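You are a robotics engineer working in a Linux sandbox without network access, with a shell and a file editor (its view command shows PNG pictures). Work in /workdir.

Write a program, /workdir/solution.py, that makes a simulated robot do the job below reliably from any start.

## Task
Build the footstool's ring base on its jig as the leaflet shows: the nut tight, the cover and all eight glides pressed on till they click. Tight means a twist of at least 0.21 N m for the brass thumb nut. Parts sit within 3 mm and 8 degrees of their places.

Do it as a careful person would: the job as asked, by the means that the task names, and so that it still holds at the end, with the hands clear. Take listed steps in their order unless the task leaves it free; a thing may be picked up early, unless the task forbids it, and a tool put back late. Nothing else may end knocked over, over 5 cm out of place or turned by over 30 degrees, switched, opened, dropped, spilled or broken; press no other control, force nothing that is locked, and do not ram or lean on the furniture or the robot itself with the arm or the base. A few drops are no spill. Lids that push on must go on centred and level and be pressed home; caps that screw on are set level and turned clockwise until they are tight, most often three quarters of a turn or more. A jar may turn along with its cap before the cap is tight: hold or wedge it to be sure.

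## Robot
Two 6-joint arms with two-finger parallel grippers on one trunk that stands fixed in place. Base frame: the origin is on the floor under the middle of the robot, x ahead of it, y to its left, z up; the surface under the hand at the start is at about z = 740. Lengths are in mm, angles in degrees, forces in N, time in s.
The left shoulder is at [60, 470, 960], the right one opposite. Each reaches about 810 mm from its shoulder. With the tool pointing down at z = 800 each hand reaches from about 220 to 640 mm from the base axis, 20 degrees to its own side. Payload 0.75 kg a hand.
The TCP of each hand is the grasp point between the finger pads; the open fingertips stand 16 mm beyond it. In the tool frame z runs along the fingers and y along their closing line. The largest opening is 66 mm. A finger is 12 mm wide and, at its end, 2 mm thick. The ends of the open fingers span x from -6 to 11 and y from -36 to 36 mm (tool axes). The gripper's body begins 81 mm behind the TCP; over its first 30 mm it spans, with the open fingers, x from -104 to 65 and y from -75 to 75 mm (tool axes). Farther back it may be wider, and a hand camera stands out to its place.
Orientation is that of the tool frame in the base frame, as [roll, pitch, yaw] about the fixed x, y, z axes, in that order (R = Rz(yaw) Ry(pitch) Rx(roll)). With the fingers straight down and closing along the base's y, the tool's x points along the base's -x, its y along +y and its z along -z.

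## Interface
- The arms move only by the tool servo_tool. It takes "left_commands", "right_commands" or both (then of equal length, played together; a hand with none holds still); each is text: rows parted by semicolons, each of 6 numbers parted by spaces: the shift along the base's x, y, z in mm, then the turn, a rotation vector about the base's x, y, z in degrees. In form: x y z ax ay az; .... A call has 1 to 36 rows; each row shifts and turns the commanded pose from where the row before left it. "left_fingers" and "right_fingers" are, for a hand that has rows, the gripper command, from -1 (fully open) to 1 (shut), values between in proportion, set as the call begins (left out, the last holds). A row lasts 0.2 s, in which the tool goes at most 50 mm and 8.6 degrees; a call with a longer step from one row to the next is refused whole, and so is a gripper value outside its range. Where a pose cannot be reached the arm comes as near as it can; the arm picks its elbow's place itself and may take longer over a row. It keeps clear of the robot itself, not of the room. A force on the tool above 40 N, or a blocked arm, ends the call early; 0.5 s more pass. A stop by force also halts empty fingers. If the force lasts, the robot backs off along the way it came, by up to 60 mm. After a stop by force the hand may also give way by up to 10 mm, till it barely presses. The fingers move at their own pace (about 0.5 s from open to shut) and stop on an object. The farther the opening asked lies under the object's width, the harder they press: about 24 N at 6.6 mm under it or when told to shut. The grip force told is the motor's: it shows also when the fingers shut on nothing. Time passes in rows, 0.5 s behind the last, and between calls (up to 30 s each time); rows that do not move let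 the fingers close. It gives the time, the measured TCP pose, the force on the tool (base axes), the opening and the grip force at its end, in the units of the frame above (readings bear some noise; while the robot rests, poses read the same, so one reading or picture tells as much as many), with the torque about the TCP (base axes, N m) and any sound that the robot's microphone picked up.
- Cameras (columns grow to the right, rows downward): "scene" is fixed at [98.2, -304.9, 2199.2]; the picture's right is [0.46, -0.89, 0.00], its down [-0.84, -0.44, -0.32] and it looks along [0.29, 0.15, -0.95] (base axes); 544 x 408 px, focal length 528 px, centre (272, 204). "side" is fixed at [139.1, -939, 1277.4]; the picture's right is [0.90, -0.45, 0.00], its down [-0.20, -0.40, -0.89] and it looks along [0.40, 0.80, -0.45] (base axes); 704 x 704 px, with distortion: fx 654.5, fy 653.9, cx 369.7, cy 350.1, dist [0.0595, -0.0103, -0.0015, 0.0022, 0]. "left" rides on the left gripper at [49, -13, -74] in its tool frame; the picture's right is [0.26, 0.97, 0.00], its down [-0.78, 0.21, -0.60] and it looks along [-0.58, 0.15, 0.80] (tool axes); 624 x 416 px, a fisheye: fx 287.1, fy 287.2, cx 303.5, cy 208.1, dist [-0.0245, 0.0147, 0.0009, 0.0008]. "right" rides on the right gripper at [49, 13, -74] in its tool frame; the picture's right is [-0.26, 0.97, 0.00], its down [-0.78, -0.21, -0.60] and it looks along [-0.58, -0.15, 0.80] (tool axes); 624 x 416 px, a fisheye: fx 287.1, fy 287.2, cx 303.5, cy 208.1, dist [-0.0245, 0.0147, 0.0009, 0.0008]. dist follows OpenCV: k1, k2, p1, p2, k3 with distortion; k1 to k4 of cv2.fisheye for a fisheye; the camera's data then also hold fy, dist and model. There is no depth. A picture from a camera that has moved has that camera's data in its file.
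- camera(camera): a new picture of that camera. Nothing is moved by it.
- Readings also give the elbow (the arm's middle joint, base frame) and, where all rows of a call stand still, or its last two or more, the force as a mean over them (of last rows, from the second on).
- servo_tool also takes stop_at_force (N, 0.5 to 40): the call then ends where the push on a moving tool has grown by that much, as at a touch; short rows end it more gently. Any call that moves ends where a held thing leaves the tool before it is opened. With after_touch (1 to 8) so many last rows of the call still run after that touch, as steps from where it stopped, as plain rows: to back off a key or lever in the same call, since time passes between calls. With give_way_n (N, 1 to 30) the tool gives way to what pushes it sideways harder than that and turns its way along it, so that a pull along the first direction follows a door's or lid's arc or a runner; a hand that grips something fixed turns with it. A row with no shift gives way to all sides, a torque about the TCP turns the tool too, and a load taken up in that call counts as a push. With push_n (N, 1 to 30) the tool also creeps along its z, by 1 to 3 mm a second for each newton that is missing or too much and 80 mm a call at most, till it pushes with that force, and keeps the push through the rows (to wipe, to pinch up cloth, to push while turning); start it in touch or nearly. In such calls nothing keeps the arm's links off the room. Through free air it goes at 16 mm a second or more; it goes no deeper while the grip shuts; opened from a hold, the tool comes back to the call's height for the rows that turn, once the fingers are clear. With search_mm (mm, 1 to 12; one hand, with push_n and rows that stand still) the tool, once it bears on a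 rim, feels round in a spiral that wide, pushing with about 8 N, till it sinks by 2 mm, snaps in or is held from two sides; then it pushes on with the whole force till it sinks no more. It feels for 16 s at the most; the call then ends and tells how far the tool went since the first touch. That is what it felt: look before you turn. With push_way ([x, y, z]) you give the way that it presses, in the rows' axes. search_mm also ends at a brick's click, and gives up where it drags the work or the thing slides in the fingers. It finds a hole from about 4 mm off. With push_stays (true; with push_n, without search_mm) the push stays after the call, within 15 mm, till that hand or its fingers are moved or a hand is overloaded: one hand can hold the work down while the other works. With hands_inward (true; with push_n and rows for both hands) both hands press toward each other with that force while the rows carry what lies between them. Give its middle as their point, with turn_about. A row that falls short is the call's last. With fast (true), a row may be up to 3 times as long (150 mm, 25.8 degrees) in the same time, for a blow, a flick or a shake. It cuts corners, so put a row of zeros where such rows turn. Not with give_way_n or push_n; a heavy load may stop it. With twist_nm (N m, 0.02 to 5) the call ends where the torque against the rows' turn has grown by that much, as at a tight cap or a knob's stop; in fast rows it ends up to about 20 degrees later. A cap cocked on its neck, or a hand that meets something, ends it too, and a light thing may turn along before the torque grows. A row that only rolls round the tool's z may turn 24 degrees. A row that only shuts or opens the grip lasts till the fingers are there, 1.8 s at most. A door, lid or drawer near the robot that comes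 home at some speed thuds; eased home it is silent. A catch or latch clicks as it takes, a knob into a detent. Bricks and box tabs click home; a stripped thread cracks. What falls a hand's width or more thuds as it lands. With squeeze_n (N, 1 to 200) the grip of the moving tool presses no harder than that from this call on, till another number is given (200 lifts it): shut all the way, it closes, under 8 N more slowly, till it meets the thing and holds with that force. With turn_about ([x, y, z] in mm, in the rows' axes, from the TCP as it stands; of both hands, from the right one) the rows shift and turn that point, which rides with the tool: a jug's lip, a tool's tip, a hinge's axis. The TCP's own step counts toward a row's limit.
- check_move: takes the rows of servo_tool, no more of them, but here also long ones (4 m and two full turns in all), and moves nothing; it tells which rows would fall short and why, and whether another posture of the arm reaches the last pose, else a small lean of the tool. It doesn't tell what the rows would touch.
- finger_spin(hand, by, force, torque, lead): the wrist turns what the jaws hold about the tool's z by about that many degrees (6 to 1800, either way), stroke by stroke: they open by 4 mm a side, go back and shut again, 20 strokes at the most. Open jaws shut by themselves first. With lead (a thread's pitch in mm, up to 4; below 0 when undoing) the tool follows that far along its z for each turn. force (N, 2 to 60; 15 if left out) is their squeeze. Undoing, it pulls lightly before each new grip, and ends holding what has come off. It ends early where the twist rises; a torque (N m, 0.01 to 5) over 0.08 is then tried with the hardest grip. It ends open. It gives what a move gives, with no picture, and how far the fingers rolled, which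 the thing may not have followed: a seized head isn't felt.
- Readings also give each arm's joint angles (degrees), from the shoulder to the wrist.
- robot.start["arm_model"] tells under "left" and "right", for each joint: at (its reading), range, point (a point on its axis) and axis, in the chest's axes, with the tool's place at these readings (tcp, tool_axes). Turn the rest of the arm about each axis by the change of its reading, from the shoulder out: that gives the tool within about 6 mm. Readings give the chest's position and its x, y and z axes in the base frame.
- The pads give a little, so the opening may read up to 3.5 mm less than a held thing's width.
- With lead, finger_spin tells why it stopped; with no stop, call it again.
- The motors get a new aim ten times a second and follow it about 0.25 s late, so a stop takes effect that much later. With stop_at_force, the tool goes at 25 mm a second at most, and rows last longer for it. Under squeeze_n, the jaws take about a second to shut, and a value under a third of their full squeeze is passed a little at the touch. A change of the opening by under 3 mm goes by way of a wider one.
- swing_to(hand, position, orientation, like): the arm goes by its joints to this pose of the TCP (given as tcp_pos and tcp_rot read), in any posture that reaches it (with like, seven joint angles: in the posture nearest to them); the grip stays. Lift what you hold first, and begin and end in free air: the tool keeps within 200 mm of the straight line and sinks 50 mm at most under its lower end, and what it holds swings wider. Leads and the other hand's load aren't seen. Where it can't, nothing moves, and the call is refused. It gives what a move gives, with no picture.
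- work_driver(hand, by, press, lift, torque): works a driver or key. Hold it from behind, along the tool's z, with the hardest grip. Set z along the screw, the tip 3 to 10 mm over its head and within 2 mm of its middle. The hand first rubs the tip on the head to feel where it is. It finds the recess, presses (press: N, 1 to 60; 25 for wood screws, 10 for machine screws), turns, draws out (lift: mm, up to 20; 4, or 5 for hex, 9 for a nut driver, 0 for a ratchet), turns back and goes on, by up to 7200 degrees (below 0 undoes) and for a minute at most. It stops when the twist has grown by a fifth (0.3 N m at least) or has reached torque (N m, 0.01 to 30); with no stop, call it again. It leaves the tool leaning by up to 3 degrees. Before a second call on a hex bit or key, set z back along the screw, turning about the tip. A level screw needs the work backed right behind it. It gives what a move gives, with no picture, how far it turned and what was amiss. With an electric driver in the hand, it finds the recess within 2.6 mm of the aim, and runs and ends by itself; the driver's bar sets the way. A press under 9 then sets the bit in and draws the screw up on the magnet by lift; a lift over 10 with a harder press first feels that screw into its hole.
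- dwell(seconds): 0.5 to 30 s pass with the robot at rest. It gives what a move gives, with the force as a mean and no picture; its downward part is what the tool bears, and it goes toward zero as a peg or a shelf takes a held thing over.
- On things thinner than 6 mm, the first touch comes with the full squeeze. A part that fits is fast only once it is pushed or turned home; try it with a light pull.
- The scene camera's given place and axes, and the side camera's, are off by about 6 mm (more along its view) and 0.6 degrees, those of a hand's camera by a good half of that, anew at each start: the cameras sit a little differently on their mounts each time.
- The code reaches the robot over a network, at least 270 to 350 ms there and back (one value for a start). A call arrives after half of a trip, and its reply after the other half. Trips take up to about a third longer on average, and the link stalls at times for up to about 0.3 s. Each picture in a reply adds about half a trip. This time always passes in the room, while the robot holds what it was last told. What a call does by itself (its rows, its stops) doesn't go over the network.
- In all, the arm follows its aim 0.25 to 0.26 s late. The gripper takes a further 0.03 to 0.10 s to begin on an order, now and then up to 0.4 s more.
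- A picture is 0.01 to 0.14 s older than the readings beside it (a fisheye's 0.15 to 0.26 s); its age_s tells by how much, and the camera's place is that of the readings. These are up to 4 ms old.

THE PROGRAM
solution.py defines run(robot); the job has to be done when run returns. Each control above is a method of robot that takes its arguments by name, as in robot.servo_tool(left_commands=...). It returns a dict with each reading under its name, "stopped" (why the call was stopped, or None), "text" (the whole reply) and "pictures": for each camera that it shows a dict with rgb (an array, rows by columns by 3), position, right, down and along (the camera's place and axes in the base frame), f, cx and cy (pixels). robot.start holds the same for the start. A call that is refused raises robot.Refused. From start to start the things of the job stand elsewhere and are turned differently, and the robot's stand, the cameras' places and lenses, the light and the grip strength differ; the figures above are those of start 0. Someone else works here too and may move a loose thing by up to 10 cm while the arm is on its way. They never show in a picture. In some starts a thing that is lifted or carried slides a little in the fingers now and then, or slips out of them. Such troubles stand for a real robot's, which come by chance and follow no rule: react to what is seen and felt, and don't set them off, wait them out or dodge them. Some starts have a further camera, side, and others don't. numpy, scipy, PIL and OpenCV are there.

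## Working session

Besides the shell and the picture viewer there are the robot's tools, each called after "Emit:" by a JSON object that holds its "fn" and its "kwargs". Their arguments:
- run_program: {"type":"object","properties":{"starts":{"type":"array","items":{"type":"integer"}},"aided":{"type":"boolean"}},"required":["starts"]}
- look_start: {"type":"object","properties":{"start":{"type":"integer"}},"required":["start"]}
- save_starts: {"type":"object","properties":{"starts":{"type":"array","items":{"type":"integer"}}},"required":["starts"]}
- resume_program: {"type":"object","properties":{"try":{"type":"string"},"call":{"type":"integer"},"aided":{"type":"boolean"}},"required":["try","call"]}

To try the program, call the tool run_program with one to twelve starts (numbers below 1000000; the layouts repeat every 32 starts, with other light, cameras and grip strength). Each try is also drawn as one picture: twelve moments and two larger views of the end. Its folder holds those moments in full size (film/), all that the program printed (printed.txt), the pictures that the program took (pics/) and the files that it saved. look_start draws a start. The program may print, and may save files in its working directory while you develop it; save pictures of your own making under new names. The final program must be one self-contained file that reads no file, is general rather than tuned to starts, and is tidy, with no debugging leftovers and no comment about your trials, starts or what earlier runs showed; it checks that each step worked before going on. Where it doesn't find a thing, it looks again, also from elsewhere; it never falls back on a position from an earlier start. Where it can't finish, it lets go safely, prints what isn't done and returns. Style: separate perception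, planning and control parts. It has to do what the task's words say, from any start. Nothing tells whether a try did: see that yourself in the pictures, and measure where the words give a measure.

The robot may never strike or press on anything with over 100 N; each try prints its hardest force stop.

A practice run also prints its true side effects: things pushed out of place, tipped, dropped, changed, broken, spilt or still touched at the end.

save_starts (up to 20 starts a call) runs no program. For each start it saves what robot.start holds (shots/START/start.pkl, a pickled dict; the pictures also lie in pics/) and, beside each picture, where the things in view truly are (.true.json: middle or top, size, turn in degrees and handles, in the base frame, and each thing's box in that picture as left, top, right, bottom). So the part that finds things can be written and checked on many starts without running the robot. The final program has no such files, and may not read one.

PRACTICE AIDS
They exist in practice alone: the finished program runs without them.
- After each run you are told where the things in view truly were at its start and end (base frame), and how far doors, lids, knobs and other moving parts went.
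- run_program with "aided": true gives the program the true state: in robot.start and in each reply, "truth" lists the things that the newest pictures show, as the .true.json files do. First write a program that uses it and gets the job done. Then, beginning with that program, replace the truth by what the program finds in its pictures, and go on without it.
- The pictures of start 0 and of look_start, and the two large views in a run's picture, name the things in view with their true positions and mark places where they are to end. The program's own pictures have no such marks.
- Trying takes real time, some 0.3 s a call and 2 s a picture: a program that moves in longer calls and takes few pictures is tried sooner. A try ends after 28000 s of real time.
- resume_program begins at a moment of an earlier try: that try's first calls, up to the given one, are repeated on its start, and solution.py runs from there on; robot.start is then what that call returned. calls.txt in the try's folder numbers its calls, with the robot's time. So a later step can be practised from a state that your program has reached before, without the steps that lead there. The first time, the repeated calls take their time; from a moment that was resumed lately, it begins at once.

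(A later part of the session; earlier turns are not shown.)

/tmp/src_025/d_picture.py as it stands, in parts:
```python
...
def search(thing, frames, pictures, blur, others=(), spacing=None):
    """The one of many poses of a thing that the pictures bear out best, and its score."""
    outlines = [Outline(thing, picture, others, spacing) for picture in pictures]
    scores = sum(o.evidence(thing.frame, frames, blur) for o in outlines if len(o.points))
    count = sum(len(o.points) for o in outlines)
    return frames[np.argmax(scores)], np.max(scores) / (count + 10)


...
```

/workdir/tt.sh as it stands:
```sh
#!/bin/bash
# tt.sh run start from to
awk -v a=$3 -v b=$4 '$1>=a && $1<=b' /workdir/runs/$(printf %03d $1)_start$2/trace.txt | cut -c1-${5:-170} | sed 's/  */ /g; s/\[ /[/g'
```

Emit:
{"fn": "run_program", "kwargs": {"starts": [10,17,20,21,22,23,24,25,28,29,30,31], "aided": true}}

```text
start 10: the program ran to its end; ended at 821 s after 348 calls; force stops 0; side effects: none; picture: runs/029_start10/film.png
truly, at the start (base frame, mm): stool leg middle [293.0, 368.0, 752.0], turned -98.0 degrees; stool leg middle [409.0, 323.0, 782.0], turned -90.0 degrees; stool leg middle [580.0, 283.0, 755.0], turned -28.0 degrees; stool leg middle [598.0, 388.0, 755.0], turned 31.0 degrees; stool hub middle [377.0, -374.0, 783.0], turned 71.0 degrees; clamp disc middle [547.0, -331.0, 759.0], turned -90.0 degrees; brass thumb nut middle [696.0, -343.0, 746.0], turned 163.0 degrees; hub cover middle [437.0, -460.0, 750.0], turned 108.0 degrees; ring glide middle [363.0, -308.0, 756.0], turned 141.0 degrees; ring glide middle [267.0, -77.0, 747.0], turned -26.0 degrees; ring glide middle [513.0, -222.0, 756.0], turned -88.0 degrees; ring glide middle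 [280.0, -265.0, 747.0], turned -154.0 degrees; ring glide middle [637.0, -314.0, 747.0], turned -139.0 degrees; ring glide middle [450.0, -363.0, 756.0], turned 78.0 degrees; ring glide middle [276.0, -340.0, 747.0], turned -36.0 degrees; ring glide middle [497.0, -473.0, 747.0], turned 7.0 degrees
truly, at the end (base frame, mm): stool leg middle [521.0, -31.0, 820.0], turned -46.0 degrees; stool leg middle [404.0, 88.0, 820.0], turned 134.0 degrees; stool leg middle [406.0, -35.0, 820.0], turned -142.0 degrees; stool leg middle [523.0, 87.0, 820.0], turned 44.0 degrees; stool hub middle [463.0, 28.0, 789.0], turned 0.0 degrees; clamp disc middle [463.0, 29.0, 809.0], turned -122.0 degrees; brass thumb nut middle [445.0, -418.0, 746.0], turned 2.0 degrees; hub cover middle [437.0, -460.0, 750.0], turned 108.0 degrees; ring glide middle [363.0, -308.0, 756.0], turned 141.0 degrees; ring glide middle [280.0, -161.0, 747.0], turned -10.0 degrees; ring glide middle [513.0, -222.0, 756.0], turned -88.0 degrees; ring glide middle [280.0, -265.0, 747.0], turned -154.0 degrees; ring glide middle [637.0, -314.0, 747.0], turned -139.0 degrees; ring glide middle [450.0, -363.0, 756.0], turned 78.0 degrees; ring glide middle [276.0, -340.0, 747.0], turned -36.0 degrees; ring glide middle [497.0, -473.0, 747.0], turned 7.0 degrees
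GAVE UP at 9 348 calls 86 pics 149 cpu None ["183:the leg doesn't sit right", '275:felt', "278:the clamp disc didn't go into its seat", '289:felt', "295:a thumb nut doesn't lie as it did", "307:a thumb nut isn't where it was", '317:the thumb nut slipped out of the fingers', "323:a thumb nut isn't where it was"]

start 17: the program ran to its end; ended at 1415 s after 598 calls; force stops 0; side effects: none; picture: runs/029_start17/film.png
truly, at the start (base frame, mm): stool leg middle [335.0, 379.0, 755.0], turned -154.0 degrees; stool leg middle [596.0, 357.0, 749.0], turned 92.0 degrees; stool leg middle [464.0, 365.0, 782.0], turned -93.0 degrees; stool leg middle [524.0, 361.0, 782.0], turned -93.0 degrees; stool hub middle [491.0, -404.0, 774.0], turned 30.0 degrees; clamp disc middle [547.0, -281.0, 759.0], turned -90.0 degrees; brass thumb nut middle [618.0, -212.0, 746.0], turned 12.0 degrees; hub cover middle [548.0, -204.0, 759.0], turned -64.0 degrees; ring glide middle [359.0, -382.0, 747.0], turned 79.0 degrees; ring glide middle [684.0, -292.0, 747.0], turned 127.0 degrees; ring glide middle [338.0, -305.0, 756.0], turned 23.0 degrees; ring glide middle [412.0, -408.0, 747.0], turned 128.0 degrees; ring glide middle [296.0, -162.0, 747.0], turned 1.0 degrees; ring glide middle [265.0, 2.0, 747.0], turned -25.0 degrees; ring glide middle [473.0, -228.0, 756.0], turned -135.0 degrees; ring glide middle [270.0, -106.0, 747.0], turned 100.0 degrees
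truly, at the end (base frame, mm): stool leg middle [404.0, 15.0, 820.0], turned -135.0 degrees; stool leg middle [523.0, 15.0, 820.0], turned -45.0 degrees; stool leg middle [405.0, 134.0, 820.0], turned 136.0 degrees; stool leg middle [523.0, 133.0, 820.0], turned 45.0 degrees; stool hub middle [464.0, 74.0, 789.0], turned -1.0 degrees; clamp disc middle [464.0, 75.0, 809.0], turned -64.0 degrees; brass thumb nut middle [464.0, 74.0, 819.0], turned 65.0 degrees; hub cover middle [464.0, 74.0, 824.0], turned 33.0 degrees; ring glide middle [464.0, 219.0, 853.0], turned 7.0 degrees; ring glide middle [609.0, 74.0, 853.0], turned 171.0 degrees; ring glide middle [361.0, -28.0, 853.0], turned -168.0 degrees; ring glide middle [567.0, 177.0, 853.0], turned -103.0 degrees; ring glide middle [319.0, 74.0, 853.0], turned 73.0 degrees; ring glide middle [362.0, 177.0, 853.0], turned -76.0 degrees; ring glide middle [567.0, -29.0, 853.0], turned -49.0 degrees; ring glide middle [464.0, -71.0, 853.0], turned 25.0 degrees
DONE 598 calls 97 pics 176 cpu (0.29, 2176) ["319:a cover doesn't lie as it did"]

start 20: the simulator could not run this start; take another

start 21: the program ran to its end; ended at 606 s after 225 calls; force stops 1, the hardest at 47 N; side effects: none; picture: runs/029_start21/film.png
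truly, at the start (base frame, mm): stool leg middle [352.0, 400.0, 782.0], turned -95.0 degrees; stool leg middle [287.0, 366.0, 749.0], turned -97.0 degrees; stool leg middle [474.0, 495.0, 750.0], turned -174.0 degrees; stool leg middle [602.0, 405.0, 749.0], turned -94.0 degrees; stool hub middle [674.0, -244.0, 774.0], turned -153.0 degrees; clamp disc middle [547.0, -281.0, 759.0], turned -90.0 degrees; brass thumb nut middle [542.0, -384.0, 746.0], turned -102.0 degrees; hub cover middle [281.0, -144.0, 750.0], turned -61.0 degrees; ring glide middle [367.0, -169.0, 756.0], turned 158.0 degrees; ring glide middle [377.0, -313.0, 756.0], turned 180.0 degrees; ring glide middle [492.0, -244.0, 756.0], turned -108.0 degrees; ring glide middle [481.0, -400.0, 747.0], turned -73.0 degrees; ring glide middle [500.0, -180.0, 756.0], turned 91.0 degrees; ring glide middle [425.0, -404.0, 747.0], turned -6.0 degrees; ring glide middle [376.0, -370.0, 747.0], turned -127.0 degrees; ring glide middle [446.0, -130.0, 756.0], turned 166.0 degrees
truly, at the end (base frame, mm): stool leg middle [405.0, 134.0, 820.0], turned 135.0 degrees; stool leg middle [524.0, 133.0, 820.0], turned 45.0 degrees; stool leg middle [422.0, -230.0, 759.0], turned 34.0 degrees; stool leg middle [405.0, 15.0, 820.0], turned -134.0 degrees; stool hub middle [464.0, 74.0, 789.0], turned -1.0 degrees; clamp disc middle [547.0, -281.0, 759.0], turned -90.0 degrees; brass thumb nut middle [542.0, -384.0, 746.0], turned -102.0 degrees; hub cover middle [281.0, -144.0, 750.0], turned -61.0 degrees; ring glide middle [367.0, -169.0, 756.0], turned 158.0 degrees; ring glide middle [380.0, -321.0, 756.0], turned -168.0 degrees; ring glide middle [492.0, -244.0, 756.0], turned -108.0 degrees; ring glide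 middle [481.0, -400.0, 747.0], turned -73.0 degrees; ring glide middle [500.0, -180.0, 756.0], turned 91.0 degrees; ring glide middle [425.0, -404.0, 747.0], turned -6.0 degrees; ring glide middle [376.0, -370.0, 747.0], turned -127.0 degrees; ring glide middle [446.0, -130.0, 756.0], turned 166.0 degrees
GAVE UP at 6 225 calls 61 pics 186 cpu None ['52:the hub has turned in the fingers', '62:the right arm was stopped in row 1 (right hand): the force on the t', "74:a hub isn't where it was", '172:the leg slipped out of the fingers', "178:a leg isn't where it was", "186:a leg doesn't lie as it did", "219:the left hand didn't see the leg"]

start 22: the program ran to its end; ended at 1780 s after 719 calls; force stops 0; side effects: none; picture: runs/029_start22/film.png
truly, at the start (base frame, mm): stool leg middle [324.0, 337.0, 749.0], turned -89.0 degrees; stool leg middle [405.0, 440.0, 782.0], turned -79.0 degrees; stool leg middle [515.0, 429.0, 782.0], turned -91.0 degrees; stool leg middle [601.0, 448.0, 782.0], turned -88.0 degrees; stool hub middle [672.0, -153.0, 779.0], turned 75.0 degrees; clamp disc middle [597.0, -231.0, 759.0], turned -90.0 degrees; brass thumb nut middle [563.0, -134.0, 755.0], turned -128.0 degrees; hub cover middle [458.0, -325.0, 750.0], turned -54.0 degrees; ring glide middle [375.0, -223.0, 756.0], turned 75.0 degrees; ring glide middle [550.0, -321.0, 747.0], turned -141.0 degrees; ring glide middle [345.0, -316.0, 747.0], turned 112.0 degrees; ring glide middle [486.0, -238.0, 756.0], turned -55.0 degrees; ring glide middle [465.0, -152.0, 756.0], turned 148.0 degrees; ring glide middle [428.0, -219.0, 756.0], turned -66.0 degrees; ring glide middle [329.0, -129.0, 747.0], turned 21.0 degrees; ring glide middle [398.0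, -334.0, 747.0], turned 74.0 degrees
truly, at the end (base frame, mm): stool leg middle [573.0, 64.0, 820.0], turned -45.0 degrees; stool leg middle [455.0, 184.0, 820.0], turned 135.0 degrees; stool leg middle [454.0, 65.0, 820.0], turned -135.0 degrees; stool leg middle [574.0, 183.0, 820.0], turned 45.0 degrees; stool hub middle [514.0, 124.0, 789.0], turned 178.0 degrees; clamp disc middle [513.0, 124.0, 809.0], turned -25.0 degrees; brass thumb nut middle [514.0, 124.0, 819.0], turned 159.0 degrees; hub cover middle [514.0, 124.0, 824.0], turned -30.0 degrees; ring glide middle [412.0, 21.0, 853.0], turned -65.0 degrees; ring glide middle [659.0, 124.0, 853.0], turned 173.0 degrees; ring glide middle [617.0, 21.0, 853.0], turned 86.0 degrees; ring glide middle [514.0, 269.0, 853.0], turned 52.0 degrees; ring glide middle [411.0, 226.0, 853.0], turned 166.0 degrees; ring glide middle [369.0, 124.0, 853.0], turned -105.0 degrees; ring glide middle [514.0, -21.0, 853.0], turned 86.0 degrees; ring glide middle [617.0, 226.0, 853.0], turned -9.0 degrees
DONE 719 calls 130 pics 206 cpu (0.37, 2172) ["108:the leg doesn't sit right", '419:felt', '654:the glide slipped out of the fingers', "666:a glide isn't where it was"]

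start 23: the program ran to its end; ended at 1659 s after 659 calls; force stops 0; side effects: none; picture: runs/029_start23/film.png
truly, at the start (base frame, mm): stool leg middle [448.0, 307.0, 784.0], turned -86.0 degrees; stool leg middle [511.0, 413.0, 758.0], turned -175.0 degrees; stool leg middle [380.0, 295.0, 749.0], turned -91.0 degrees; stool leg middle [697.0, 344.0, 752.0], turned -136.0 degrees; stool hub middle [607.0, -412.0, 780.0], turned 116.0 degrees; clamp disc middle [597.0, -331.0, 759.0], turned -90.0 degrees; brass thumb nut middle [320.0, -249.0, 746.0], turned 28.0 degrees; hub cover middle [632.0, -208.0, 759.0], turned -85.0 degrees; ring glide middle [427.0, -285.0, 756.0], turned 24.0 degrees; ring glide middle [318.0, 56.0, 747.0], turned -106.0 degrees; ring glide middle [366.0, -420.0, 747.0], turned 1.0 degrees; ring glide middle [519.0, -183.0, 756.0], turned -80.0 degrees; ring glide middle [315.0, -170.0, 747.0], turned -33.0 degrees; ring glide middle [473.0, -474.0, 747.0], turned -87.0 degrees; ring glide middle [425.0, -462.0, 747.0], turned -44.0 degrees; ring glide middle [518.0, -428.0, 747.0], turned 167.0 degrees
truly, at the end (base frame, mm): stool leg middle [452.0, 86.0, 820.0], turned 138.0 degrees; stool leg middle [571.0, 91.0, 820.0], turned 48.0 degrees; stool leg middle [457.0, -33.0, 820.0], turned -132.0 degrees; stool leg middle [576.0, -28.0, 820.0], turned -42.0 degrees; stool hub middle [514.0, 29.0, 789.0], turned -89.0 degrees; clamp disc middle [514.0, 29.0, 809.0], turned -90.0 degrees; brass thumb nut middle [514.0, 29.0, 819.0], turned 129.0 degrees; hub cover middle [514.0, 29.0, 824.0], turned -64.0 degrees; ring glide middle [521.0, -116.0, 853.0], turned -38.0 degrees; ring glide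 middle [407.0, 126.0, 853.0], turned -131.0 degrees; ring glide middle [369.0, 22.0, 853.0], turned -53.0 degrees; ring glide middle [612.0, 136.0, 853.0], turned 53.0 degrees; ring glide middle [417.0, -78.0, 853.0], turned -98.0 degrees; ring glide middle [621.0, -69.0, 853.0], turned 44.0 degrees; ring glide middle [659.0, 36.0, 853.0], turned -104.0 degrees; ring glide middle [508.0, 174.0, 853.0], turned 30.0 degrees
DONE 659 calls 115 pics 188 cpu (0.33, 2170) ['213:felt', '247:felt', "253:a thumb nut doesn't lie as it did", "265:a thumb nut isn't where it was", '512:the fingers missed the glide']

start 24: the program ran to its end; ended at 1540 s after 581 calls; force stops 0; side effects: none; picture: runs/029_start24/film.png
truly, at the start (base frame, mm): stool leg middle [349.0, 373.0, 782.0], turned -90.0 degrees; stool leg middle [409.0, 373.0, 782.0], turned -90.0 degrees; stool leg middle [474.0, 465.0, 753.0], turned -99.0 degrees; stool leg middle [307.0, 418.0, 755.0], turned 93.0 degrees; stool hub middle [693.0, -188.0, 774.0], turned 101.0 degrees; clamp disc middle [547.0, -281.0, 759.0], turned -90.0 degrees; brass thumb nut middle [475.0, -429.0, 746.0], turned 25.0 degrees; hub cover middle [377.0, -372.0, 750.0], turned -73.0 degrees; ring glide middle [266.0, 80.0, 747.0], turned 166.0 degrees; ring glide middle [481.0, -369.0, 747.0], turned 85.0 degrees; ring glide middle [288.0, -234.0, 747.0], turned 109.0 degrees; ring glide middle [717.0, -260.0, 747.0], turned 32.0 degrees; ring glide middle [572.0, -174.0, 756.0], turned 82.0 degrees; ring glide middle [311.0, -376.0, 747.0], turned 124.0 degrees; ring glide middle [365.0, -244.0, 756.0], turned -36.0 degrees; ring glide middle [429.0, -245.0, 756.0], turned -66.0 degrees
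truly, at the end (base frame, mm): stool leg middle [405.0, 134.0, 820.0], turned 136.0 degrees; stool leg middle [524.0, 133.0, 820.0], turned 45.0 degrees; stool leg middle [523.0, 14.0, 820.0], turned -45.0 degrees; stool leg middle [404.0, 14.0, 820.0], turned -135.0 degrees; stool hub middle [464.0, 74.0, 789.0], turned 88.0 degrees; clamp disc middle [465.0, 74.0, 809.0], turned -92.0 degrees; brass thumb nut middle [464.0, 74.0, 819.0], turned 129.0 degrees; hub cover middle [464.0, 74.0, 824.0], turned 179.0 degrees; ring glide middle [361.0, 177.0, 853.0], turned 149.0 degrees; ring glide middle [464.0, 219.0, 853.0], turned 20.0 degrees; ring glide middle [567.0, -29.0, 853.0], turned 8.0 degrees; ring glide middle [609.0, 74.0, 853.0], turned 68.0 degrees; ring glide middle [567.0, 177.0, 853.0], turned -3.0 degrees; ring glide middle [464.0, -71.0, 853.0], turned 46.0 degrees; ring glide middle [361.0, -29.0, 853.0], turned 155.0 degrees; ring glide middle [319.0, 74.0, 853.0], turned 100.0 degrees
DONE 581 calls 100 pics 174 cpu (0.28, 2168) ['134:the leg slipped out of the fingers', "140:a leg isn't where it was", '215:felt', '329:felt']

start 25: the program ran to its end; ended at 395 s after 152 calls; force stops 0; side effects: none; picture: runs/029_start25/film.png
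truly, at the start (base frame, mm): stool leg middle [274.0, 343.0, 749.0], turned 93.0 degrees; stool leg middle [409.0, 373.0, 782.0], turned -90.0 degrees; stool leg middle [619.0, 388.0, 750.0], turned -84.0 degrees; stool leg middle [488.0, 393.0, 782.0], turned -66.0 degrees; stool hub middle [455.0, -280.0, 783.0], turned -179.0 degrees; clamp disc middle [547.0, -281.0, 759.0], turned -90.0 degrees; brass thumb nut middle [282.0, -276.0, 746.0], turned 74.0 degrees; hub cover middle [434.0, -397.0, 750.0], turned -125.0 degrees; ring glide middle [546.0, -179.0, 756.0], turned -11.0 degrees; ring glide middle [543.0, -387.0, 747.0], turned -48.0 degrees; ring glide middle [294.0, -229.0, 747.0], turned -2.0 degrees; ring glide middle [351.0, -227.0, 756.0], turned -163.0 degrees; ring glide middle [270.0, -126.0, 747.0], turned 66.0 degrees; ring glide middle [281.0, -176.0, 747.0], turned 44.0 degrees; ring glide middle [475.0, -210.0, 756.0], turned -21.0 degrees; ring glide middle [330.0, -164.0, 756.0], turned 163.0 degrees
truly, at the end (base frame, mm): stool leg middle [405.0, 15.0, 820.0], turned -135.0 degrees; stool leg middle [405.0, 133.0, 820.0], turned 135.0 degrees; stool leg middle [632.0, 318.0, 750.0], turned -84.0 degrees; stool leg middle [524.0, 134.0, 820.0], turned 45.0 degrees; stool hub middle [464.0, 74.0, 789.0], turned -90.0 degrees; clamp disc middle [547.0, -281.0, 759.0], turned -90.0 degrees; brass thumb nut middle [282.0, -276.0, 746.0], turned 74.0 degrees; hub cover middle [434.0, -397.0, 750.0], turned -125.0 degrees; ring glide middle [546.0, -179.0, 756.0], turned -11.0 degrees; ring glide middle [543.0, -387.0, 747.0], turned -48.0 degrees; ring glide middle [294.0, -229.0, 747.0], turned -2.0 degrees; ring glide middle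 [351.0, -227.0, 756.0], turned -162.0 degrees; ring glide middle [270.0, -126.0, 747.0], turned 66.0 degrees; ring glide middle [281.0, -176.0, 747.0], turned 44.0 degrees; ring glide middle [475.0, -210.0, 756.0], turned -21.0 degrees; ring glide middle [330.0, -164.0, 756.0], turned 163.0 degrees
GAVE UP at 6 152 calls 45 pics 127 cpu None ["131:a leg doesn't lie as it did", "143:a leg isn't where it was", '147:no hand gets at the leg', '151:no hand gets at the leg']

start 28: the program ran to its end; ended at 1691 s after 646 calls; force stops 0; side effects: none; picture: runs/029_start28/film.png
truly, at the start (base frame, mm): stool leg middle [347.0, 480.0, 782.0], turned -92.0 degrees; stool leg middle [407.0, 478.0, 782.0], turned -92.0 degrees; stool leg middle [470.0, 563.0, 754.0], turned -101.0 degrees; stool leg middle [601.0, 467.0, 755.0], turned -43.0 degrees; stool hub middle [323.0, -276.0, 774.0], turned 117.0 degrees; clamp disc middle [547.0, -181.0, 759.0], turned -90.0 degrees; brass thumb nut middle [560.0, -306.0, 746.0], turned 32.0 degrees; hub cover middle [434.0, -288.0, 750.0], turned -135.0 degrees; ring glide middle [294.0, -129.0, 747.0], turned -137.0 degrees; ring glide middle [579.0, -112.0, 756.0], turned 110.0 degrees; ring glide middle [266.0, -8.0, 747.0], turned -68.0 degrees; ring glide middle [624.0, -240.0, 747.0], turned -89.0 degrees; ring glide middle [288.0, -51.0, 747.0], turned -148.0 degrees; ring glide middle [463.0, -29.0, 756.0], turned 156.0 degrees; ring glide middle [337.0, -28.0, 756.0], turned 166.0 degrees; ring glide middle [359.0, -111.0, 756.0], turned -79.0 degrees
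truly, at the end (base frame, mm): stool leg middle [405.0, 234.0, 820.0], turned 136.0 degrees; stool leg middle [405.0, 114.0, 820.0], turned -135.0 degrees; stool leg middle [524.0, 233.0, 820.0], turned 45.0 degrees; stool leg middle [523.0, 114.0, 820.0], turned -45.0 degrees; stool hub middle [464.0, 174.0, 789.0], turned -2.0 degrees; clamp disc middle [465.0, 173.0, 809.0], turned -23.0 degrees; brass thumb nut middle [464.0, 174.0, 819.0], turned -42.0 degrees; hub cover middle [464.0, 174.0, 824.0], turned -93.0 degrees; ring glide middle [464.0, 29.0, 853.0], turned 80.0 degrees; ring glide middle [567.0, 276.0, 853.0], turned -156.0 degrees; ring glide middle [362.0, 276.0, 853.0], turned -69.0 degrees; ring glide middle [609.0, 174.0, 853.0], turned 29.0 degrees; ring glide middle [464.0, 319.0, 853.0], turned 49.0 degrees; ring glide middle [567.0, 71.0, 853.0], turned 76.0 degrees; ring glide middle [319.0, 174.0, 853.0], turned -45.0 degrees; ring glide middle [361.0, 71.0, 853.0], turned 161.0 degrees
DONE 646 calls 125 pics 223 cpu (0.29, 2168) ["77:a hub isn't where it was", '185:felt', "381:a cover isn't where it was", '408:felt']

start 29: the program ran to its end; ended at 1769 s after 753 calls; force stops 0; side effects: none; picture: runs/029_start29/film.png
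truly, at the start (base frame, mm): stool leg middle [399.0, 404.0, 760.0], turned 96.0 degrees; stool leg middle [459.0, 323.0, 782.0], turned -90.0 degrees; stool leg middle [556.0, 352.0, 781.0], turned -99.0 degrees; stool leg middle [655.0, 358.0, 749.0], turned -90.0 degrees; stool hub middle [744.0, -319.0, 774.0], turned 20.0 degrees; clamp disc middle [597.0, -331.0, 759.0], turned -90.0 degrees; brass thumb nut middle [480.0, -196.0, 755.0], turned -176.0 degrees; hub cover middle [321.0, -200.0, 750.0], turned 0.0 degrees; ring glide middle [482.0, -422.0, 747.0], turned -146.0 degrees; ring glide middle [371.0, -414.0, 747.0], turned -84.0 degrees; ring glide middle [505.0, -480.0, 747.0], turned -116.0 degrees; ring glide middle [421.0, -454.0, 747.0], turned -173.0 degrees; ring glide middle [575.0, -252.0, 756.0], turned -163.0 degrees; ring glide middle [431.0, -178.0, 756.0], turned -165.0 degrees; ring glide middle [324.0, -286.0, 747.0], turned 68.0 degrees; ring glide middle [430.0, -250.0, 756.0], turned -141.0 degrees
truly, at the end (base frame, mm): stool leg middle [457.0, -32.0, 820.0], turned -133.0 degrees; stool leg middle [454.0, 86.0, 820.0], turned 138.0 degrees; stool leg middle [572.0, 90.0, 820.0], turned 48.0 degrees; stool leg middle [575.0, -30.0, 820.0], turned -43.0 degrees; stool hub middle [515.0, 28.0, 789.0], turned 90.0 degrees; clamp disc middle [514.0, 29.0, 809.0], turned 143.0 degrees; brass thumb nut middle [515.0, 28.0, 819.0], turned 131.0 degrees; hub cover middle [515.0, 28.0, 824.0], turned 128.0 degrees; ring glide middle [409.0, 128.0, 853.0], turned -106.0 degrees; ring glide middle [370.0, 24.0, 853.0], turned -114.0 degrees; ring glide middle [660.0, 33.0, 853.0], turned -31.0 degrees; ring glide middle [614.0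, 134.0, 853.0], turned -167.0 degrees; ring glide middle [620.0, -71.0, 853.0], turned -140.0 degrees; ring glide middle [415.0, -77.0, 853.0], turned -122.0 degrees; ring glide middle [510.0, 173.0, 853.0], turned 24.0 degrees; ring glide middle [519.0, -117.0, 853.0], turned 103.0 degrees
DONE 753 calls 119 pics 200 cpu (0.27, 2171) ['151:felt', "155:the leg doesn't sit right", "541:the glide doesn't sit right", "556:a glide isn't where it was"]

start 30: the program ran to its end; ended at 1393 s after 554 calls; force stops 0; side effects: none; picture: runs/029_start30/film.png
truly, at the start (base frame, mm): stool leg middle [349.0, 373.0, 782.0], turned -90.0 degrees; stool leg middle [409.0, 373.0, 782.0], turned -90.0 degrees; stool leg middle [469.0, 373.0, 782.0], turned -90.0 degrees; stool leg middle [572.0, 394.0, 755.0], turned 24.0 degrees; stool hub middle [555.0, -134.0, 783.0], turned 179.0 degrees; clamp disc middle [547.0, -281.0, 759.0], turned -90.0 degrees; brass thumb nut middle [407.0, -386.0, 746.0], turned 77.0 degrees; hub cover middle [510.0, -409.0, 750.0], turned 89.0 degrees; ring glide middle [310.0, -385.0, 747.0], turned 71.0 degrees; ring glide middle [326.0, -200.0, 756.0], turned -74.0 degrees; ring glide middle [274.0, -297.0, 747.0], turned -33.0 degrees; ring glide middle [484.0, -273.0, 756.0], turned 172.0 degrees; ring glide middle [714.0, -222.0, 747.0], turned 47.0 degrees; ring glide middle [355.0, -331.0, 756.0], turned -161.0 degrees; ring glide middle [681.0, -324.0, 747.0], turned 137.0 degrees; ring glide middle [281.0, -137.0, 747.0], turned -5.0 degrees
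truly, at the end (base frame, mm): stool leg middle [523.0, 14.0, 820.0], turned -45.0 degrees; stool leg middle [405.0, 134.0, 820.0], turned 135.0 degrees; stool leg middle [524.0, 133.0, 820.0], turned 45.0 degrees; stool leg middle [404.0, 14.0, 820.0], turned -135.0 degrees; stool hub middle [464.0, 74.0, 789.0], turned 179.0 degrees; clamp disc middle [464.0, 74.0, 809.0], turned 23.0 degrees; brass thumb nut middle [464.0, 74.0, 819.0], turned 3.0 degrees; hub cover middle [464.0, 74.0, 824.0], turned 71.0 degrees; ring glide middle [567.0, -29.0, 853.0], turned -159.0 degrees; ring glide middle [361.0, -29.0, 853.0], turned 103.0 degrees; ring glide middle [464.0, -71.0, 853.0], turned -145.0 degrees; ring glide middle [464.0, 219.0, 853.0], turned 164.0 degrees; ring glide middle [609.0, 74.0, 853.0], turned 168.0 degrees; ring glide middle [361.0, 177.0, 853.0], turned 75.0 degrees; ring glide middle [567.0, 177.0, 853.0], turned 13.0 degrees; ring glide middle [319.0, 74.0, 853.0], turned 176.0 degrees
DONE 554 calls 97 pics 170 cpu (0.3, 2179) ['78:the leg slipped out of the fingers']

start 31: the simulator could not run this start; take another
```

```bash
cd /workdir; df -h /workdir | tail -1; ./tt.sh 29 10 160 260 | grep -v "track jig\| at \[" | cut -c1-125 | sed -n '1,26p;/LOOK/,$p' | head -50
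```

```text
/dev/vda        252G  5.1G   77G   7% /
162 track leg 0.75 0.73 n115 [1.4 -0.1 -0.7 -0.1 -1.4 0.2]
162 sits True [2. 0.8 1.5] | true [-85. 73. 80.] t0 y135.0 err [0.2 0. -0.7] tilt 1
162 STEP 4 a leg onto its pins
162 CARRY leg [115.4 259.2 15.4] 24 True
164 track leg 0.88 0.84 n102 [1.7 -0.5 0.1 0.7 0.6 -0.1]
164 confirmed | true [116. 259. 15.] t24 y-28.0 err [1.1 -0.3 0.5] tilt 25
164 grip left leg 3 27.4 16.4 [21. 57. 52. -2. 69. -8.]
170 gripped 16.4 26.3 [0.2 1.5 -0. 0.1 -0.1 -0.1]
171 put left [-38.6 -1.3 54.9] 0 19
173 track leg 0.95 0.93 n88 [0.2 0.1 0. 1.3 -0.6 -0.5]
173 in hand True | true [-84. -45. 108.] t2 y-135.0 err [0.5 -1.2 1.8] tilt 1
179 push 2.5 [371.9 -36.8 851.1] [0.6 -0.5 5.3]
179 inserted [-0.1 -1.6 2.7 -0.5 -0.3 -0.2] 27 [50. 55. 46. 26. 77. -92.]
183 track leg 0.84 0.81 n99 [0.7 2.7 3. 0.7 2.3 -1.5]
183 sits False [4.6 5.6 2.6] | true [-81. -48. 85.] t4 y-136.0 err [-1.2 -1.7 -2.3] tilt 3
183 TROUBLE fit the leg doesn't sit right
183 REVIEW leg
188 track leg 0.77 0.76 n81 [-0.4 -0.2 1. -0.8 1.6 -0.1]
188 sits True [1. 2.8 1.8] | true [-81. -48. 85.] t4 y-136.0 err [-2.9 2.2 -4.5] tilt 2
188 reviewed True
188 STEP 5 a leg onto its pins
188 CARRY leg [133.9 364.6 15.6] 24 True
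191 track leg 0.80 0.79 n130 [1.5 -0. -1.1 -1.1 1.5 -0.1]
191 confirmed | true [134. 364. 15.] t24 y31.0 err [1.4 0.6 -0.6] tilt 26
191 grip left leg 1 27.4 16.4 [9. 53. 61. -1. 68. -141.]
197 gripped 16.6 25.2 [-0.1 0.4 -0.4 0.1 0.2 -0.2]
242 LOOK OVER
249 track leg 0.81 0.81 n43 [0.4 0.2 -0.3 -0.3 0.2 0. ]
249 sits True [0.6 -0.1 0.2] | true [-85. 73. 80.] t0 y135.0 err [1.6 -1.1 -0.2] tilt 0
249 track leg 0.85 0.83 n68 [0.2 3.7 1.8 1.2 0.9 -2.5]
249 sits False [6.9 2.9 1.3] | true [-81. -48. 85.] t4 y-136.0 err [-0.3 -1.3 -3. ] tilt 1
249 track leg 0.81 0.77 n49 [0.4 3.9 1.5 1.9 -0. -2.5]
249 sits False [7.4 1.5 1.8] | true [-81. -48. 85.] t4 y-136.0 err [0.8 -1.7 -3.2] tilt 2
249 REVIEW leg
254 track leg 0.72 0.71 n82 [0.1 -0.3 0.2 -1.5 0.7 0. ]
254 sits True [0.8 1.1 1.6] | true [-81. -48. 85.] t4 y-136.0 err [-3.2 2.1 -5.2] tilt 2
254 reviewed True
254 track leg 0.87 0.86 n44 [0.3 0.1 -0.2 -0.5 0. -0.3]
254 sits True [0.4 -0.2 0.3] | true [34. 73. 80.] t0 y45.0 err [0.4 -0.4 0.1] tilt 0
254 track leg 0.82 0.80 n65 [-0.2 0.2 -0.1 -0.1 0. -0.1]
254 sits True [0.4 -0.1 0.3] | true [35. -46. 80.] t0 y-45.0 err [0.7 -0.1 -0.2] tilt 0
254 displaced []
254 STEP 8 the clamp disc onto the stud
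254 CARRY clamp disc [82.7 -355.1 18.8] 1 True
256 track clamp disc 0.98 0.98 n93 [1.3 1.5 0.1 -0.2 0.5 -0.1]
256 confirmed | true [83. -355. 19.] t0 y-90.0 err [0.9 1.4 -0.1] tilt 1
256 grip right clamp disc 15 64 53 [9. 46. 76. 19. 61. 66.]
```

```bash
cd /workdir && sed -n '/^class Picture/,/^class Outline/p' src/d_picture.py; grep -n "class Shot" -A22 src/e_calibration.py; cat > ins.py <<'E'
import glob,re,sys,numpy as np
np.set_printoptions(precision=1,suppress=True,linewidth=200)
D={}
for f in sorted(glob.glob(sys.argv[1]+'*/trace.txt')):
    sh=None;felt=0;h=None
    for l in open(f):
        w=l.split()
        if 'CARRY' in l:sh=w[2];felt=0;h=None
        if ' felt ' in l:felt=1
        if 'in hand' in l and 'err' in l:e=np.array(re.search(r'err \[(.*?)\]',l)[1].split(),float)
        if 'inserted' in l:h=np.array(re.search(r'\[(.*?)\]',l)[1].split(),float);sl=int(l.split(']')[1].split()[0])
        if ' sits ' in l and h is not None and 'true' in l:
            z=float(re.search(r'true \[(.*?)\]',l)[1].split()[2]);D.setdefault(sh,[]).append((f[5:-10],w[0],w[2],felt,h[2],z,sl,e));h=None
for k,v in D.items():
    print(k,len(v),'felt',sum(x[3] for x in v),np.percentile([x[4] for x in v],(0,10,50,90,97,100)),'in-hand err',np.mean([x[7] for x in v],0),np.std([x[7] for x in v],0))
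    for x in v:
        if x[2]!='True' or abs(x[5]-np.median([y[5] for y in v]))>1.5 or x[4]>2:print('   ',*x)
E
python3 ins.py 'runs/02[789]'
```

```text
class Picture:
    """A picture with its lens and its camera's pose. `free` marks the usable pixels."""

    def __init__(self, data):
        self.rgb = data["rgb"]
        self.focal = vec(data["f"], data.get("fy", data["f"]))
        self.centre = vec(data["cx"], data["cy"])
        self.fisheye = data.get("model") == "fisheye"
        self.distortion = np.r_[data.get("dist", []), np.zeros(5)][:5]
        left, _, right = np.linalg.svd(np.transpose([data[k] for k in ("right", "down", "along")]))
        self.frame = pose(data["position"], left @ right)
        self.colours = cv2.GaussianBlur(self.rgb.astype(np.float32), (0, 0), 0.6)
        self.logs = np.log(self.colours + 20)
        height, width = self.rgb.shape[:2]
        self.free = np.zeros((height, width), np.uint8)
        self.free[3:-3, 3:-3] = 1
        if self.fisheye:
            rows, columns = np.ogrid[:height, :width]
            self.free[np.hypot(columns - width / 2, rows - height / 2) > 0.48 * width] = 0

    @property
    def eye(self):
        return self.frame[:3, 3]

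    def pixels(self, points):
        x, y, z = np.moveaxis((points - self.eye) @ self.frame[:3, :3], -1, 0)
        k = self.distortion
        if self.fisheye:
            across = np.hypot(x, y) + 1e-9
            angle = np.arctan2(across, z)
            s = angle * angle
            gain = angle * (1 + s * (k[0] + s * (k[1] + s * (k[2] + s * k[3])))) / across
            gain = np.where(angle < 1.6, gain, angle / across)
            return np.stack([x * gain, y * gain], -1) * self.focal + self.centre
        x, y = np.clip([x / np.maximum(z, 1), y / np.maximum(z, 1)], -1.2, 1.2)
        s = x * x + y * y
        gain = 1 + s * (k[0] + s * (k[1] + s * k[4])) + 2 * k[2] * y + 2 * k[3] * x
        return np.stack([x * gain + k[3] * s, y * gain + k[2] * s], -1) * self.focal + self.centre

    def shows(self, pixels):
        return sample(self.free, pixels, cv2.INTER_NEAREST) > 0

    def block(self, points, margin):
        """Marks the convex outline of these points as unusable."""
        corners = cv2.convexHull(self.pixels(points).astype(np.int32))
        cv2.fillConvexPoly(self.free, corners, 0)
        cv2.polylines(self.free, [corners], True, 0, 2 * margin + 1)

    @functools.lru_cache(maxsize=6)
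    def slopes(self, blur):
        """The steps of the log colours across edges, along the columns and along the rows."""
        soft = cv2.GaussianBlur(self.logs, (0, 0), blur) * np.float32(np.hypot(blur, 1) / 3.2)
        return [cv2.Sobel(soft, -1, *way) * self.free[..., None] for way in ((1, 0), (0, 1))]

    def covered(self, things, above=0):
        """The pixels that show those faces of the things that reach above a height."""
        mask = np.zeros_like(self.free)
        for thing in things:
            points, faces = apply(thing.frame, thing.shape.mesh.points), thing.shape.mesh.faces
            front = thing.shape.mesh.facing(apply(inverse(thing.frame), self.eye))
            faces = faces[front & (points[faces, 2].max(1) > above)]
            for corners in np.round(self.pixels(points)).astype(np.int32)[faces]:
                cv2.fillConvexPoly(mask, corners, 1)
        return cv2.dilate(mask, np.ones((5, 5)))


def hidden(points, eye, things):
    """Which points lie behind one of the things."""
    behind = np.zeros(len(points), bool)
    rays, distances = unit(points - eye), norm(points - eye)
    for thing in things:
        near = norm(np.cross(rays, thing.middle - eye)) < thing.shape.extent
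        if near.any():
            local = apply(inverse(thing.frame), eye), rays[near] @ thing.frame[:3, :3]
            behind[near] |= thing.shape.mesh.depth(*local) < distances[near] - 2.5
    return behind


class Outline:
6:class Shot:
7-    """A hand camera's picture, with the arm's readings when it was taken."""
8-    side: str
9-    joints: np.ndarray
10-    opening: float
11-    picture: Picture
12-
13-    def block_roots(self, mount, margin):
14-        self.picture.frame = mount
15-        for corners in finger_roots(self.opening):
16-            self.picture.block(np.array(list(itertools.product(*corners))), margin)
17-
18-    def develop(self, mount, linkage):
19-        """The picture with the fingers blocked out and the camera in its true place."""
20-        self.block_roots(mount, 4)
21-        for mirror in (1, -1):
22-            self.picture.block(finger_loops(self.opening).reshape(-1, 3) * (1, mirror, 1), 3)
23-        self.picture.frame = linkage.tool(self.joints) @ mount
24-        return self.picture
25-
26-
27-def find_mount(shots):
28-    """The pose of a hand's camera in the tool frame, from how it sees the open fingers."""
hub 24 felt 3 [-0.2  0.1  0.4  0.7  0.9  1. ] in-hand err [0.1 0.7 0.2] [0.5 0.7 0.5]
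leg 90 felt 5 [-0.9 -0.2  0.5  1.   1.4  2.7] in-hand err [ 0.5 -0.1  0.8] [0.6 0.7 0.8]
    027_start0 144 True 0 0.6 77.0 4 [-0.4  0.5  0.8]
    027_start0 231 True 0 -0.2 77.0 22 [-0.7 -0.5 -2.1]
    027_start11 132 True 0 -0.2 78.0 13 [ 0.3 -0.2  0.7]
    027_start11 171 True 0 0.3 78.0 7 [-0.   0.   0.2]
    028_start14 206 True 0 2.2 80.0 26 [2.  2.  0.9]
    029_start10 183 False 0 2.7 85.0 27 [ 0.5 -1.2  1.8]
    029_start22 108 False 0 0.6 80.0 5 [1.  0.1 0.5]
    029_start29 155 False 1 -0.3 80.0 21 [1.2 0.2 0.9]
clamp 18 felt 2 [-0.1  0.2  0.4  0.8  1.1  1.4] in-hand err [0.3 0.7 0.7] [0.5 0.7 0.6]
    027_start0 264 True 0 0.3 67.0 9 [0.6 1.  0.3]
    027_start11 219 True 0 0.5 67.0 21 [1.2 2.2 0.9]
thumb 17 felt 2 [0.7 0.8 0.9 1.4 1.5 1.5] in-hand err [0.1 0.4 0.8] [0.7 0.6 0.7]
cover 15 felt 6 [-3.2 -2.9  0.   0.5  0.6  0.7] in-hand err [ 0.5  0.6 -0.2] [0.7 0.7 0.7]
    027_start0 393 True 1 -2.9 82.0 20 [-0.1  0.4 -1.7]
    027_start11 345 True 0 0.4 83.0 28 [0.3 0.9 0. ]
glide 121 felt 0 [-2.7 -0.9  0.1  0.8  1.   1.6] in-hand err [0.3 0.4 0.4] [0.7 0.7 0.9]
    027_start0 412 True 0 0.0 109.0 9 [-0.8 -0.  -0.4]
    027_start0 431 True 0 0.3 111.0 8 [-0.3  0.2  0.1]
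    027_start0 451 True 0 0.3 109.0 13 [-0.8  0.2  0.3]
    027_start0 501 True 0 0.0 109.0 28 [ 0.3  0.2 -0.3]
    027_start0 544 True 0 -1.9 111.0 46 [-0.3  1.5 -1.3]
    027_start11 376 True 0 1.0 110.0 9 [-1.   0.7  1.9]
    027_start11 396 True 0 0.6 111.0 14 [-0.1  1.5  0.7]
    027_start11 416 True 0 -0.3 109.0 15 [0.2 1.9 3.7]
    027_start11 444 True 0 0.7 110.0 10 [-0.8  0.3  0.6]
    027_start11 555 True 0 -0.0 111.0 2 [-0.7  0.   0.4]
    029_start29 541 False 0 1.6 113.0 46 [0.1 1.1 0.1]
```

```bash
cd /workdir && ./tt.sh 29 21 40 84 | grep -v "track jig\| at \[\|bearings" | cut -c1-150; ./tt.sh 29 21 160 225 | grep -v "track jig\| at \[\|bearings\|identify" | cut -c1-125
```

```text
40 STEP 1 bringing the jig within reach
40 STEP 2 the hub into its nest
40 CARRY hub [209.9 -318. 34.1] 0 True
42 track hub 0.82 0.78 n124 [0.6 0.2 0.1 0.3 0.2 0.3]
42 confirmed | true [210. -318. 34.] t0 y-153.0 err [0.5 0.2 0.2] tilt 0
42 grip right hub 27 66 55 [23. 57. 54. -12. 44. -158.]
48 gripped 54.9 33.0 [0.5 0.6 -0.1 -0. -0. -0.2]
49 put right [0. 0. 14.7] 0 11
52 track hub 0.27 0.24 n56 [-8.6 0. -0.5 -0.3 -5.9 -1.7]
52 track hub 0.30 0.27 n79 [-0.6 0.1 0.6 -0.7 -6.3 -2.4]
52 track hub 0.40 0.41 n59 [-4.6 -0.6 7.9 -12.4 -15.1 -1.7]
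52 track hub 0.35 0.40 n62 [-5.1 0.1 8.2 4.3 -9.1 -0.9]
52 track hub 0.29 0.26 n81 [-6.2 -0.3 -2.3 -6.2 -6.9 4.7]
52 track hub 0.43 0.44 n67 [-10.7 0.3 5.5 -19.2 -11.2 -1.9]
52 track hub 0.28 0.28 n61 [-10.1 0.3 3.6 4.3 -12.4 1.5]
52 track hub 0.19 0.18 n78 [-12.5 -0.2 1.5 -5.9 -8.7 0.7]
52 track hub 0.29 0.25 n76 [-12.7 -0.4 -0.2 2.9 -24.7 -7.3]
52 track hub 0.26 0.30 n65 [-11.3 -1. -1.5 -1.6 -17.1 -11.1]
52 in hand True | true [0. 0. 49.] t0 y-91.0 err [-0.7 -3.3 20.8] tilt 21
52 TROUBLE put the hub has turned in the fingers
52 CARRY hub [-0.7 -3.3 69.8] 21 False
52 put right [-96. -312. 9.] 0 0
55 track hub 0.65 0.61 n39 [-3.5 0.1 -2.9 2.1 -12.2 -0.4]
55 track hub 0.57 0.52 n49 [-0.2 0.9 9.7 12.4 0.8 4.9]
55 track hub 0.77 0.78 n39 [0.8 0.3 -1.7 5.4 -7.8 -2.6]
55 track hub 0.65 0.63 n40 [-4.1 0.2 6.6 11.3 -19.5 -8.3]
55 track hub 0.53 0.43 n51 [-0.2 -0.6 -0.6 10.5 -5.3 4.7]
55 track hub 0.79 0.78 n37 [-3.7 -0.2 -2.7 7.5 -13.5 -4.2]
55 track hub 0.70 0.64 n40 [-6.8 0.5 0.7 8.9 -26.1 -7.8]
55 track hub 0.47 0.41 n51 [-10. 0.3 5.3 11.6 0.3 8.5]
55 track hub 0.73 0.70 n38 [-9.3 0.2 -3.6 9.6 -15.1 -4.9]
55 track hub 0.59 0.63 n40 [-9.6 0.5 -6.7 0.5 -27.7 -3. ]
55 in hand True | true [-89. -303. 52.] t18 y-146.0 err [-6.2 -4.6 16.6] tilt 10
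62 !! None stopped in row 1 (right hand): the force on the tool passed its limit at 47 N (the readings are from after the stop); the commanded pose is
62 TROUBLE withdraw the right arm was stopped in row 1 (right hand): the force on the tool passed its limit at 47 N (the readings are from after the s
62 CARRY hub [-92.5 -310.8 51. ] 1 False
68 identify hub 3 0.19 0.20 n338 [-103.4 -326.5 45.9] 68
74 identify hub 5 0.76 0.71 n513 [-103.8 -364.2 43.9] 0
74 TROUBLE inspect a hub isn't where it was
74 CARRY hub [-103.8 -364.2 43.9] 0 True
76 track hub 0.85 0.82 n128 [0.2 -0.1 0. -0. -0.3 -0.2]
76 confirmed | true [-104. -364. 43.] t0 y-146.0 err [0.4 -0.3 0.9] tilt 0
76 grip right hub 27 66 55 [45. 29. 110. -29. 60. -40.]
82 gripped 54.9 32.7 [-0.9 -0.4 -0.7 -0.3 0.2 -0. ]
83 put right [-0.1 0.4 13.9] 0 11
162 track leg 0.76 0.75 n140 [-0.3 0.2 0.2 -0.2 -0.3 0.4]
162 sits True [0.8 0.5 0.3] | true [-59. -59. 80.] t0 y-134.0 err [-0.1 -0.7 0.8] tilt 0
162 STEP 6 a leg onto its pins
162 CARRY leg [9.6 420.6 10.1] 90 True
164 track leg 0.52 0.53 n136 [-0. -0.5 -0.7 -3.1 -0.9 -0. ]
164 confirmed | true [10. 421. 10.] t90 y-174.0 err [-0.4 -0.9 -0.5] tilt 93
164 grip left leg 22 20.0 9.0 [-12. 28. 119. 42. 24. 102.]
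170 gripped 7.6 32.3 [0.1 -0.8 -0.6 0.4 -0.1 -0.6]
171 hand over left [40. 42. 97. 141. 86. -101.]
172 !! thud stopped in row 12 (left hand): the held thing left the tool; the commanded pose is now the measured one []
172 TROUBLE hand_over the leg slipped out of the fingers
172 CARRY leg [2.7 318.6 161.4] 97 False
178 TROUBLE inspect a leg isn't where it was
178 CARRY leg [21.4 439.2 12.1] 161 False
184 inspected | true [23. 439. 15.] t124 y105.0 err [-0.4 -1.5 -2.2] tilt 126
186 track leg 0.50 0.50 n141 [0.1 0.3 -0.7 -0.5 -1. -0.7]
186 TROUBLE confirm a leg doesn't lie as it did
186 CARRY leg [22.6 437.5 12.8] 126 False
192 inspected | true [23. 439. 15.] t124 y105.0 err [-1.1 -1.5 1.2] tilt 126
194 track leg 0.62 0.62 n126 [1.6 0.8 -0.3 0.1 1.9 1. ]
194 confirmed | true [23. 439. 15.] t124 y105.0 err [0.5 -0.7 0.9] tilt 124
194 grip left leg 27 20.0 9.0 [6. 30. 114. -51. 27. 9.]
200 gripped 8.0 33.6 [0.8 0.6 0.2 -0. 0.1 0.5]
201 hand over left [40. 33. 104. 144. 71. -78.]
203 track leg 0.62 0.62 n88 [1.7 0.3 -0.9 -2. 1.2 0.4]
203 track leg 0.39 0.37 n86 [2.7 0.3 -1.9 7.7 -6.9 12.5]
203 track leg 0.53 0.52 n89 [5.7 0.7 -2. -2.2 -4.2 0.3]
203 track leg 0.49 0.48 n92 [4. 0.4 -1.1 -2.6 -28. 1.8]
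203 track leg 0.39 0.40 n97 [-0.1 0.5 -2.2 -2.7 -2.4 3.9]
203 track leg 0.56 0.54 n90 [2.2 0.6 -0.1 -3.5 1.2 0.4]
203 track leg 0.52 0.51 n89 [0.4 1. -1.9 -2.7 -20.2 -0.2]
203 track leg 0.41 0.41 n92 [4.5 0.6 -1. -5.4 -1.3 3.3]
203 track leg 0.46 0.44 n90 [1.2 0.4 -5.1 -2. -17.5 3.5]
203 track leg 0.55 0.55 n85 [-3.3 0.2 0.1 -0.5 -15.4 0.6]
203 track leg 0.38 0.37 n95 [3.9 0.7 -3.4 8.7 2.3 4.5]
203 track leg 0.49 0.47 n90 [6.8 0.6 -2.9 7.1 -10.4 4.6]
203 track leg 0.46 0.45 n88 [6.2 0.4 -3. 8.4 -15.3 4.4]
203 track leg 0.42 0.40 n93 [3.9 0.5 -3.8 5.3 -3.9 3.2]
203 track leg 0.51 0.52 n85 [3.2 -0.1 0.3 -0.6 -0.2 0.8]
203 track leg 0.55 0.55 n80 [1.4 0.1 -0.5 2.7 -2.3 1.8]
203 track leg 0.46 0.45 n87 [2.9 0.5 1. 3.3 0.2 2.8]
203 track leg 0.54 0.54 n83 [-2.7 -0.1 -0.1 0.3 5.5 0.2]
203 track leg 0.58 0.57 n86 [-1.9 0.5 -1.9 7.7 -14.4 5.6]
203 track leg 0.44 0.44 n94 [4.9 -0. -3.4 -2. 12.6 5. ]
203 track leg 0.52 0.51 n89 [5.3 0.3 -2.8 -15.2 -8.1 -1.8]
203 track leg 0.43 0.43 n92 [4. -0.4 2.9 -0.1 -24.6 -5.2]
203 track leg 0.54 0.51 n91 [0.8 0.4 -3. -16.8 4.6 0.8]
203 track leg 0.60 0.59 n88 [0.3 0.6 -2.8 -16.4 -3.4 -2.7]
203 track leg 0.52 0.52 n92 [-0.1 0.1 -2.9 -12.3 -21.9 -5. ]
203 track leg 0.46 0.45 n88 [4.4 0.3 1.3 -21. 3. 1.9]
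203 track leg 0.57 0.57 n86 [-5.2 -0.1 2.7 -5.2 1.6 -1.1]
203 track leg 0.56 0.56 n86 [-4.7 0.3 0.6 -7.5 -14.5 -5.4]
203 in hand True | true [-48. -73. 269.] t44 y-140.0 err [-0.9 -0.6 1.4] tilt 44
205 track leg 0.61 0.61 n92 [1.2 1.4 -1. -1.4 1.3 -1.2]
205 grip right leg 106 27.4 9.0 [46. 30. 116. 151. 76. 79.]
211 gripped 9.8 32.9 [-0.5 0.2 0.1 0. -0.5 -0.3]
214 hand over right [30. 46. 55. 80. 94. -142.]
217 track leg 0.65 0.64 n85 [1. -0.7 -2.4 -3.8 -3. 0.2]
217 track leg 0.45 0.42 n88 [8.1 -0.4 2. -1. 6.6 -4.8]
217 track leg 0.67 0.66 n84 [6.5 -0.9 -1.5 -4.3 -3.3 -0.5]
217 track leg 0.69 0.67 n83 [5.7 -0.8 0.6 -4.6 -22.2 0.4]
217 track leg 0.66 0.64 n84 [1.1 -0.8 -2.4 -4.1 14.1 -2.2]
217 track leg 0.64 0.64 n84 [0.7 -0.8 -2.2 -4.9 -4.3 -1.7]
217 track leg 0.57 0.57 n83 [0.9 -0.3 -2.4 -4.5 -17.3 2.4]
217 track leg 0.39 0.38 n84 [-2.4 0.4 2.8 -2.2 4.7 -5. ]
217 track leg 0.61 0.60 n80 [-4.4 -0.5 -3.2 -4.7 -5.2 -1.3]
217 track leg 0.54 0.54 n84 [-3.3 -0.2 -5.3 -4.1 -15.6 4.3]
217 track leg 0.32 0.35 n99 [8.7 -0.5 -1. -8.4 7.4 2.8]
217 track leg 0.39 0.40 n92 [8.9 -0.2 -3.6 -4.6 -8.9 0.3]
217 track leg 0.58 0.59 n85 [5.3 -0.5 -5.4 1. 0.5 4.5]
217 track leg 0.36 0.38 n93 [6.4 -0.4 -3.4 -5. 2.4 5.7]
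217 track leg 0.67 0.66 n81 [0.9 -0.8 -2.2 -13. -5.8 -11.5]
217 track leg 0.59 0.59 n88 [1.3 -0.6 -10.1 0.5 10.1 7.3]
217 track leg 0.31 0.34 n96 [3. -1.1 -5.1 -4.7 1.8 6.4]
217 track leg 0.35 0.35 n95 [2.7 -0.9 -5.6 -0.7 -12.1 5.1]
217 track leg 0.34 0.34 n88 [-0.8 -0.3 -9.1 -5.1 -2.3 5.5]
217 track leg 0.42 0.41 n83 [9.1 -0.5 4.3 7.7 6.7 4.7]
217 track leg 0.65 0.64 n84 [6.6 -1. -1.6 4.2 -2.3 9.9]
217 track leg 0.47 0.45 n87 [6.1 -0.3 3.7 3.4 -23.6 11.8]
217 track leg 0.54 0.53 n80 [2. -0.7 3.8 4.9 13.1 5.2]
217 track leg 0.61 0.60 n84 [0.9 -0.6 -2.3 3.7 -2.8 9.1]
217 track leg 0.66 0.64 n82 [0.7 -0.8 -2.1 2. -20.6 12.7]
217 track leg 0.27 0.29 n79 [0.4 0. 0.5 0.9 -1.2 -7.2]
217 track leg 0.50 0.49 n79 [-4.1 -0.3 -1.6 3.1 -0.9 10.1]
217 track leg 0.52 0.52 n77 [-2.9 -0.3 -2.7 0.7 -14.6 15.1]
217 in hand True | true [-49. -78. 267.] t43 y-90.0 err [1. -0.1 -0.9] tilt 43
219 track leg 0.37 0.37 n119 [0.9 -1.5 0.3 -0.4 0.3 1.5]
219 TROUBLE hand_over the left hand didn't see the leg
219 lay down
```

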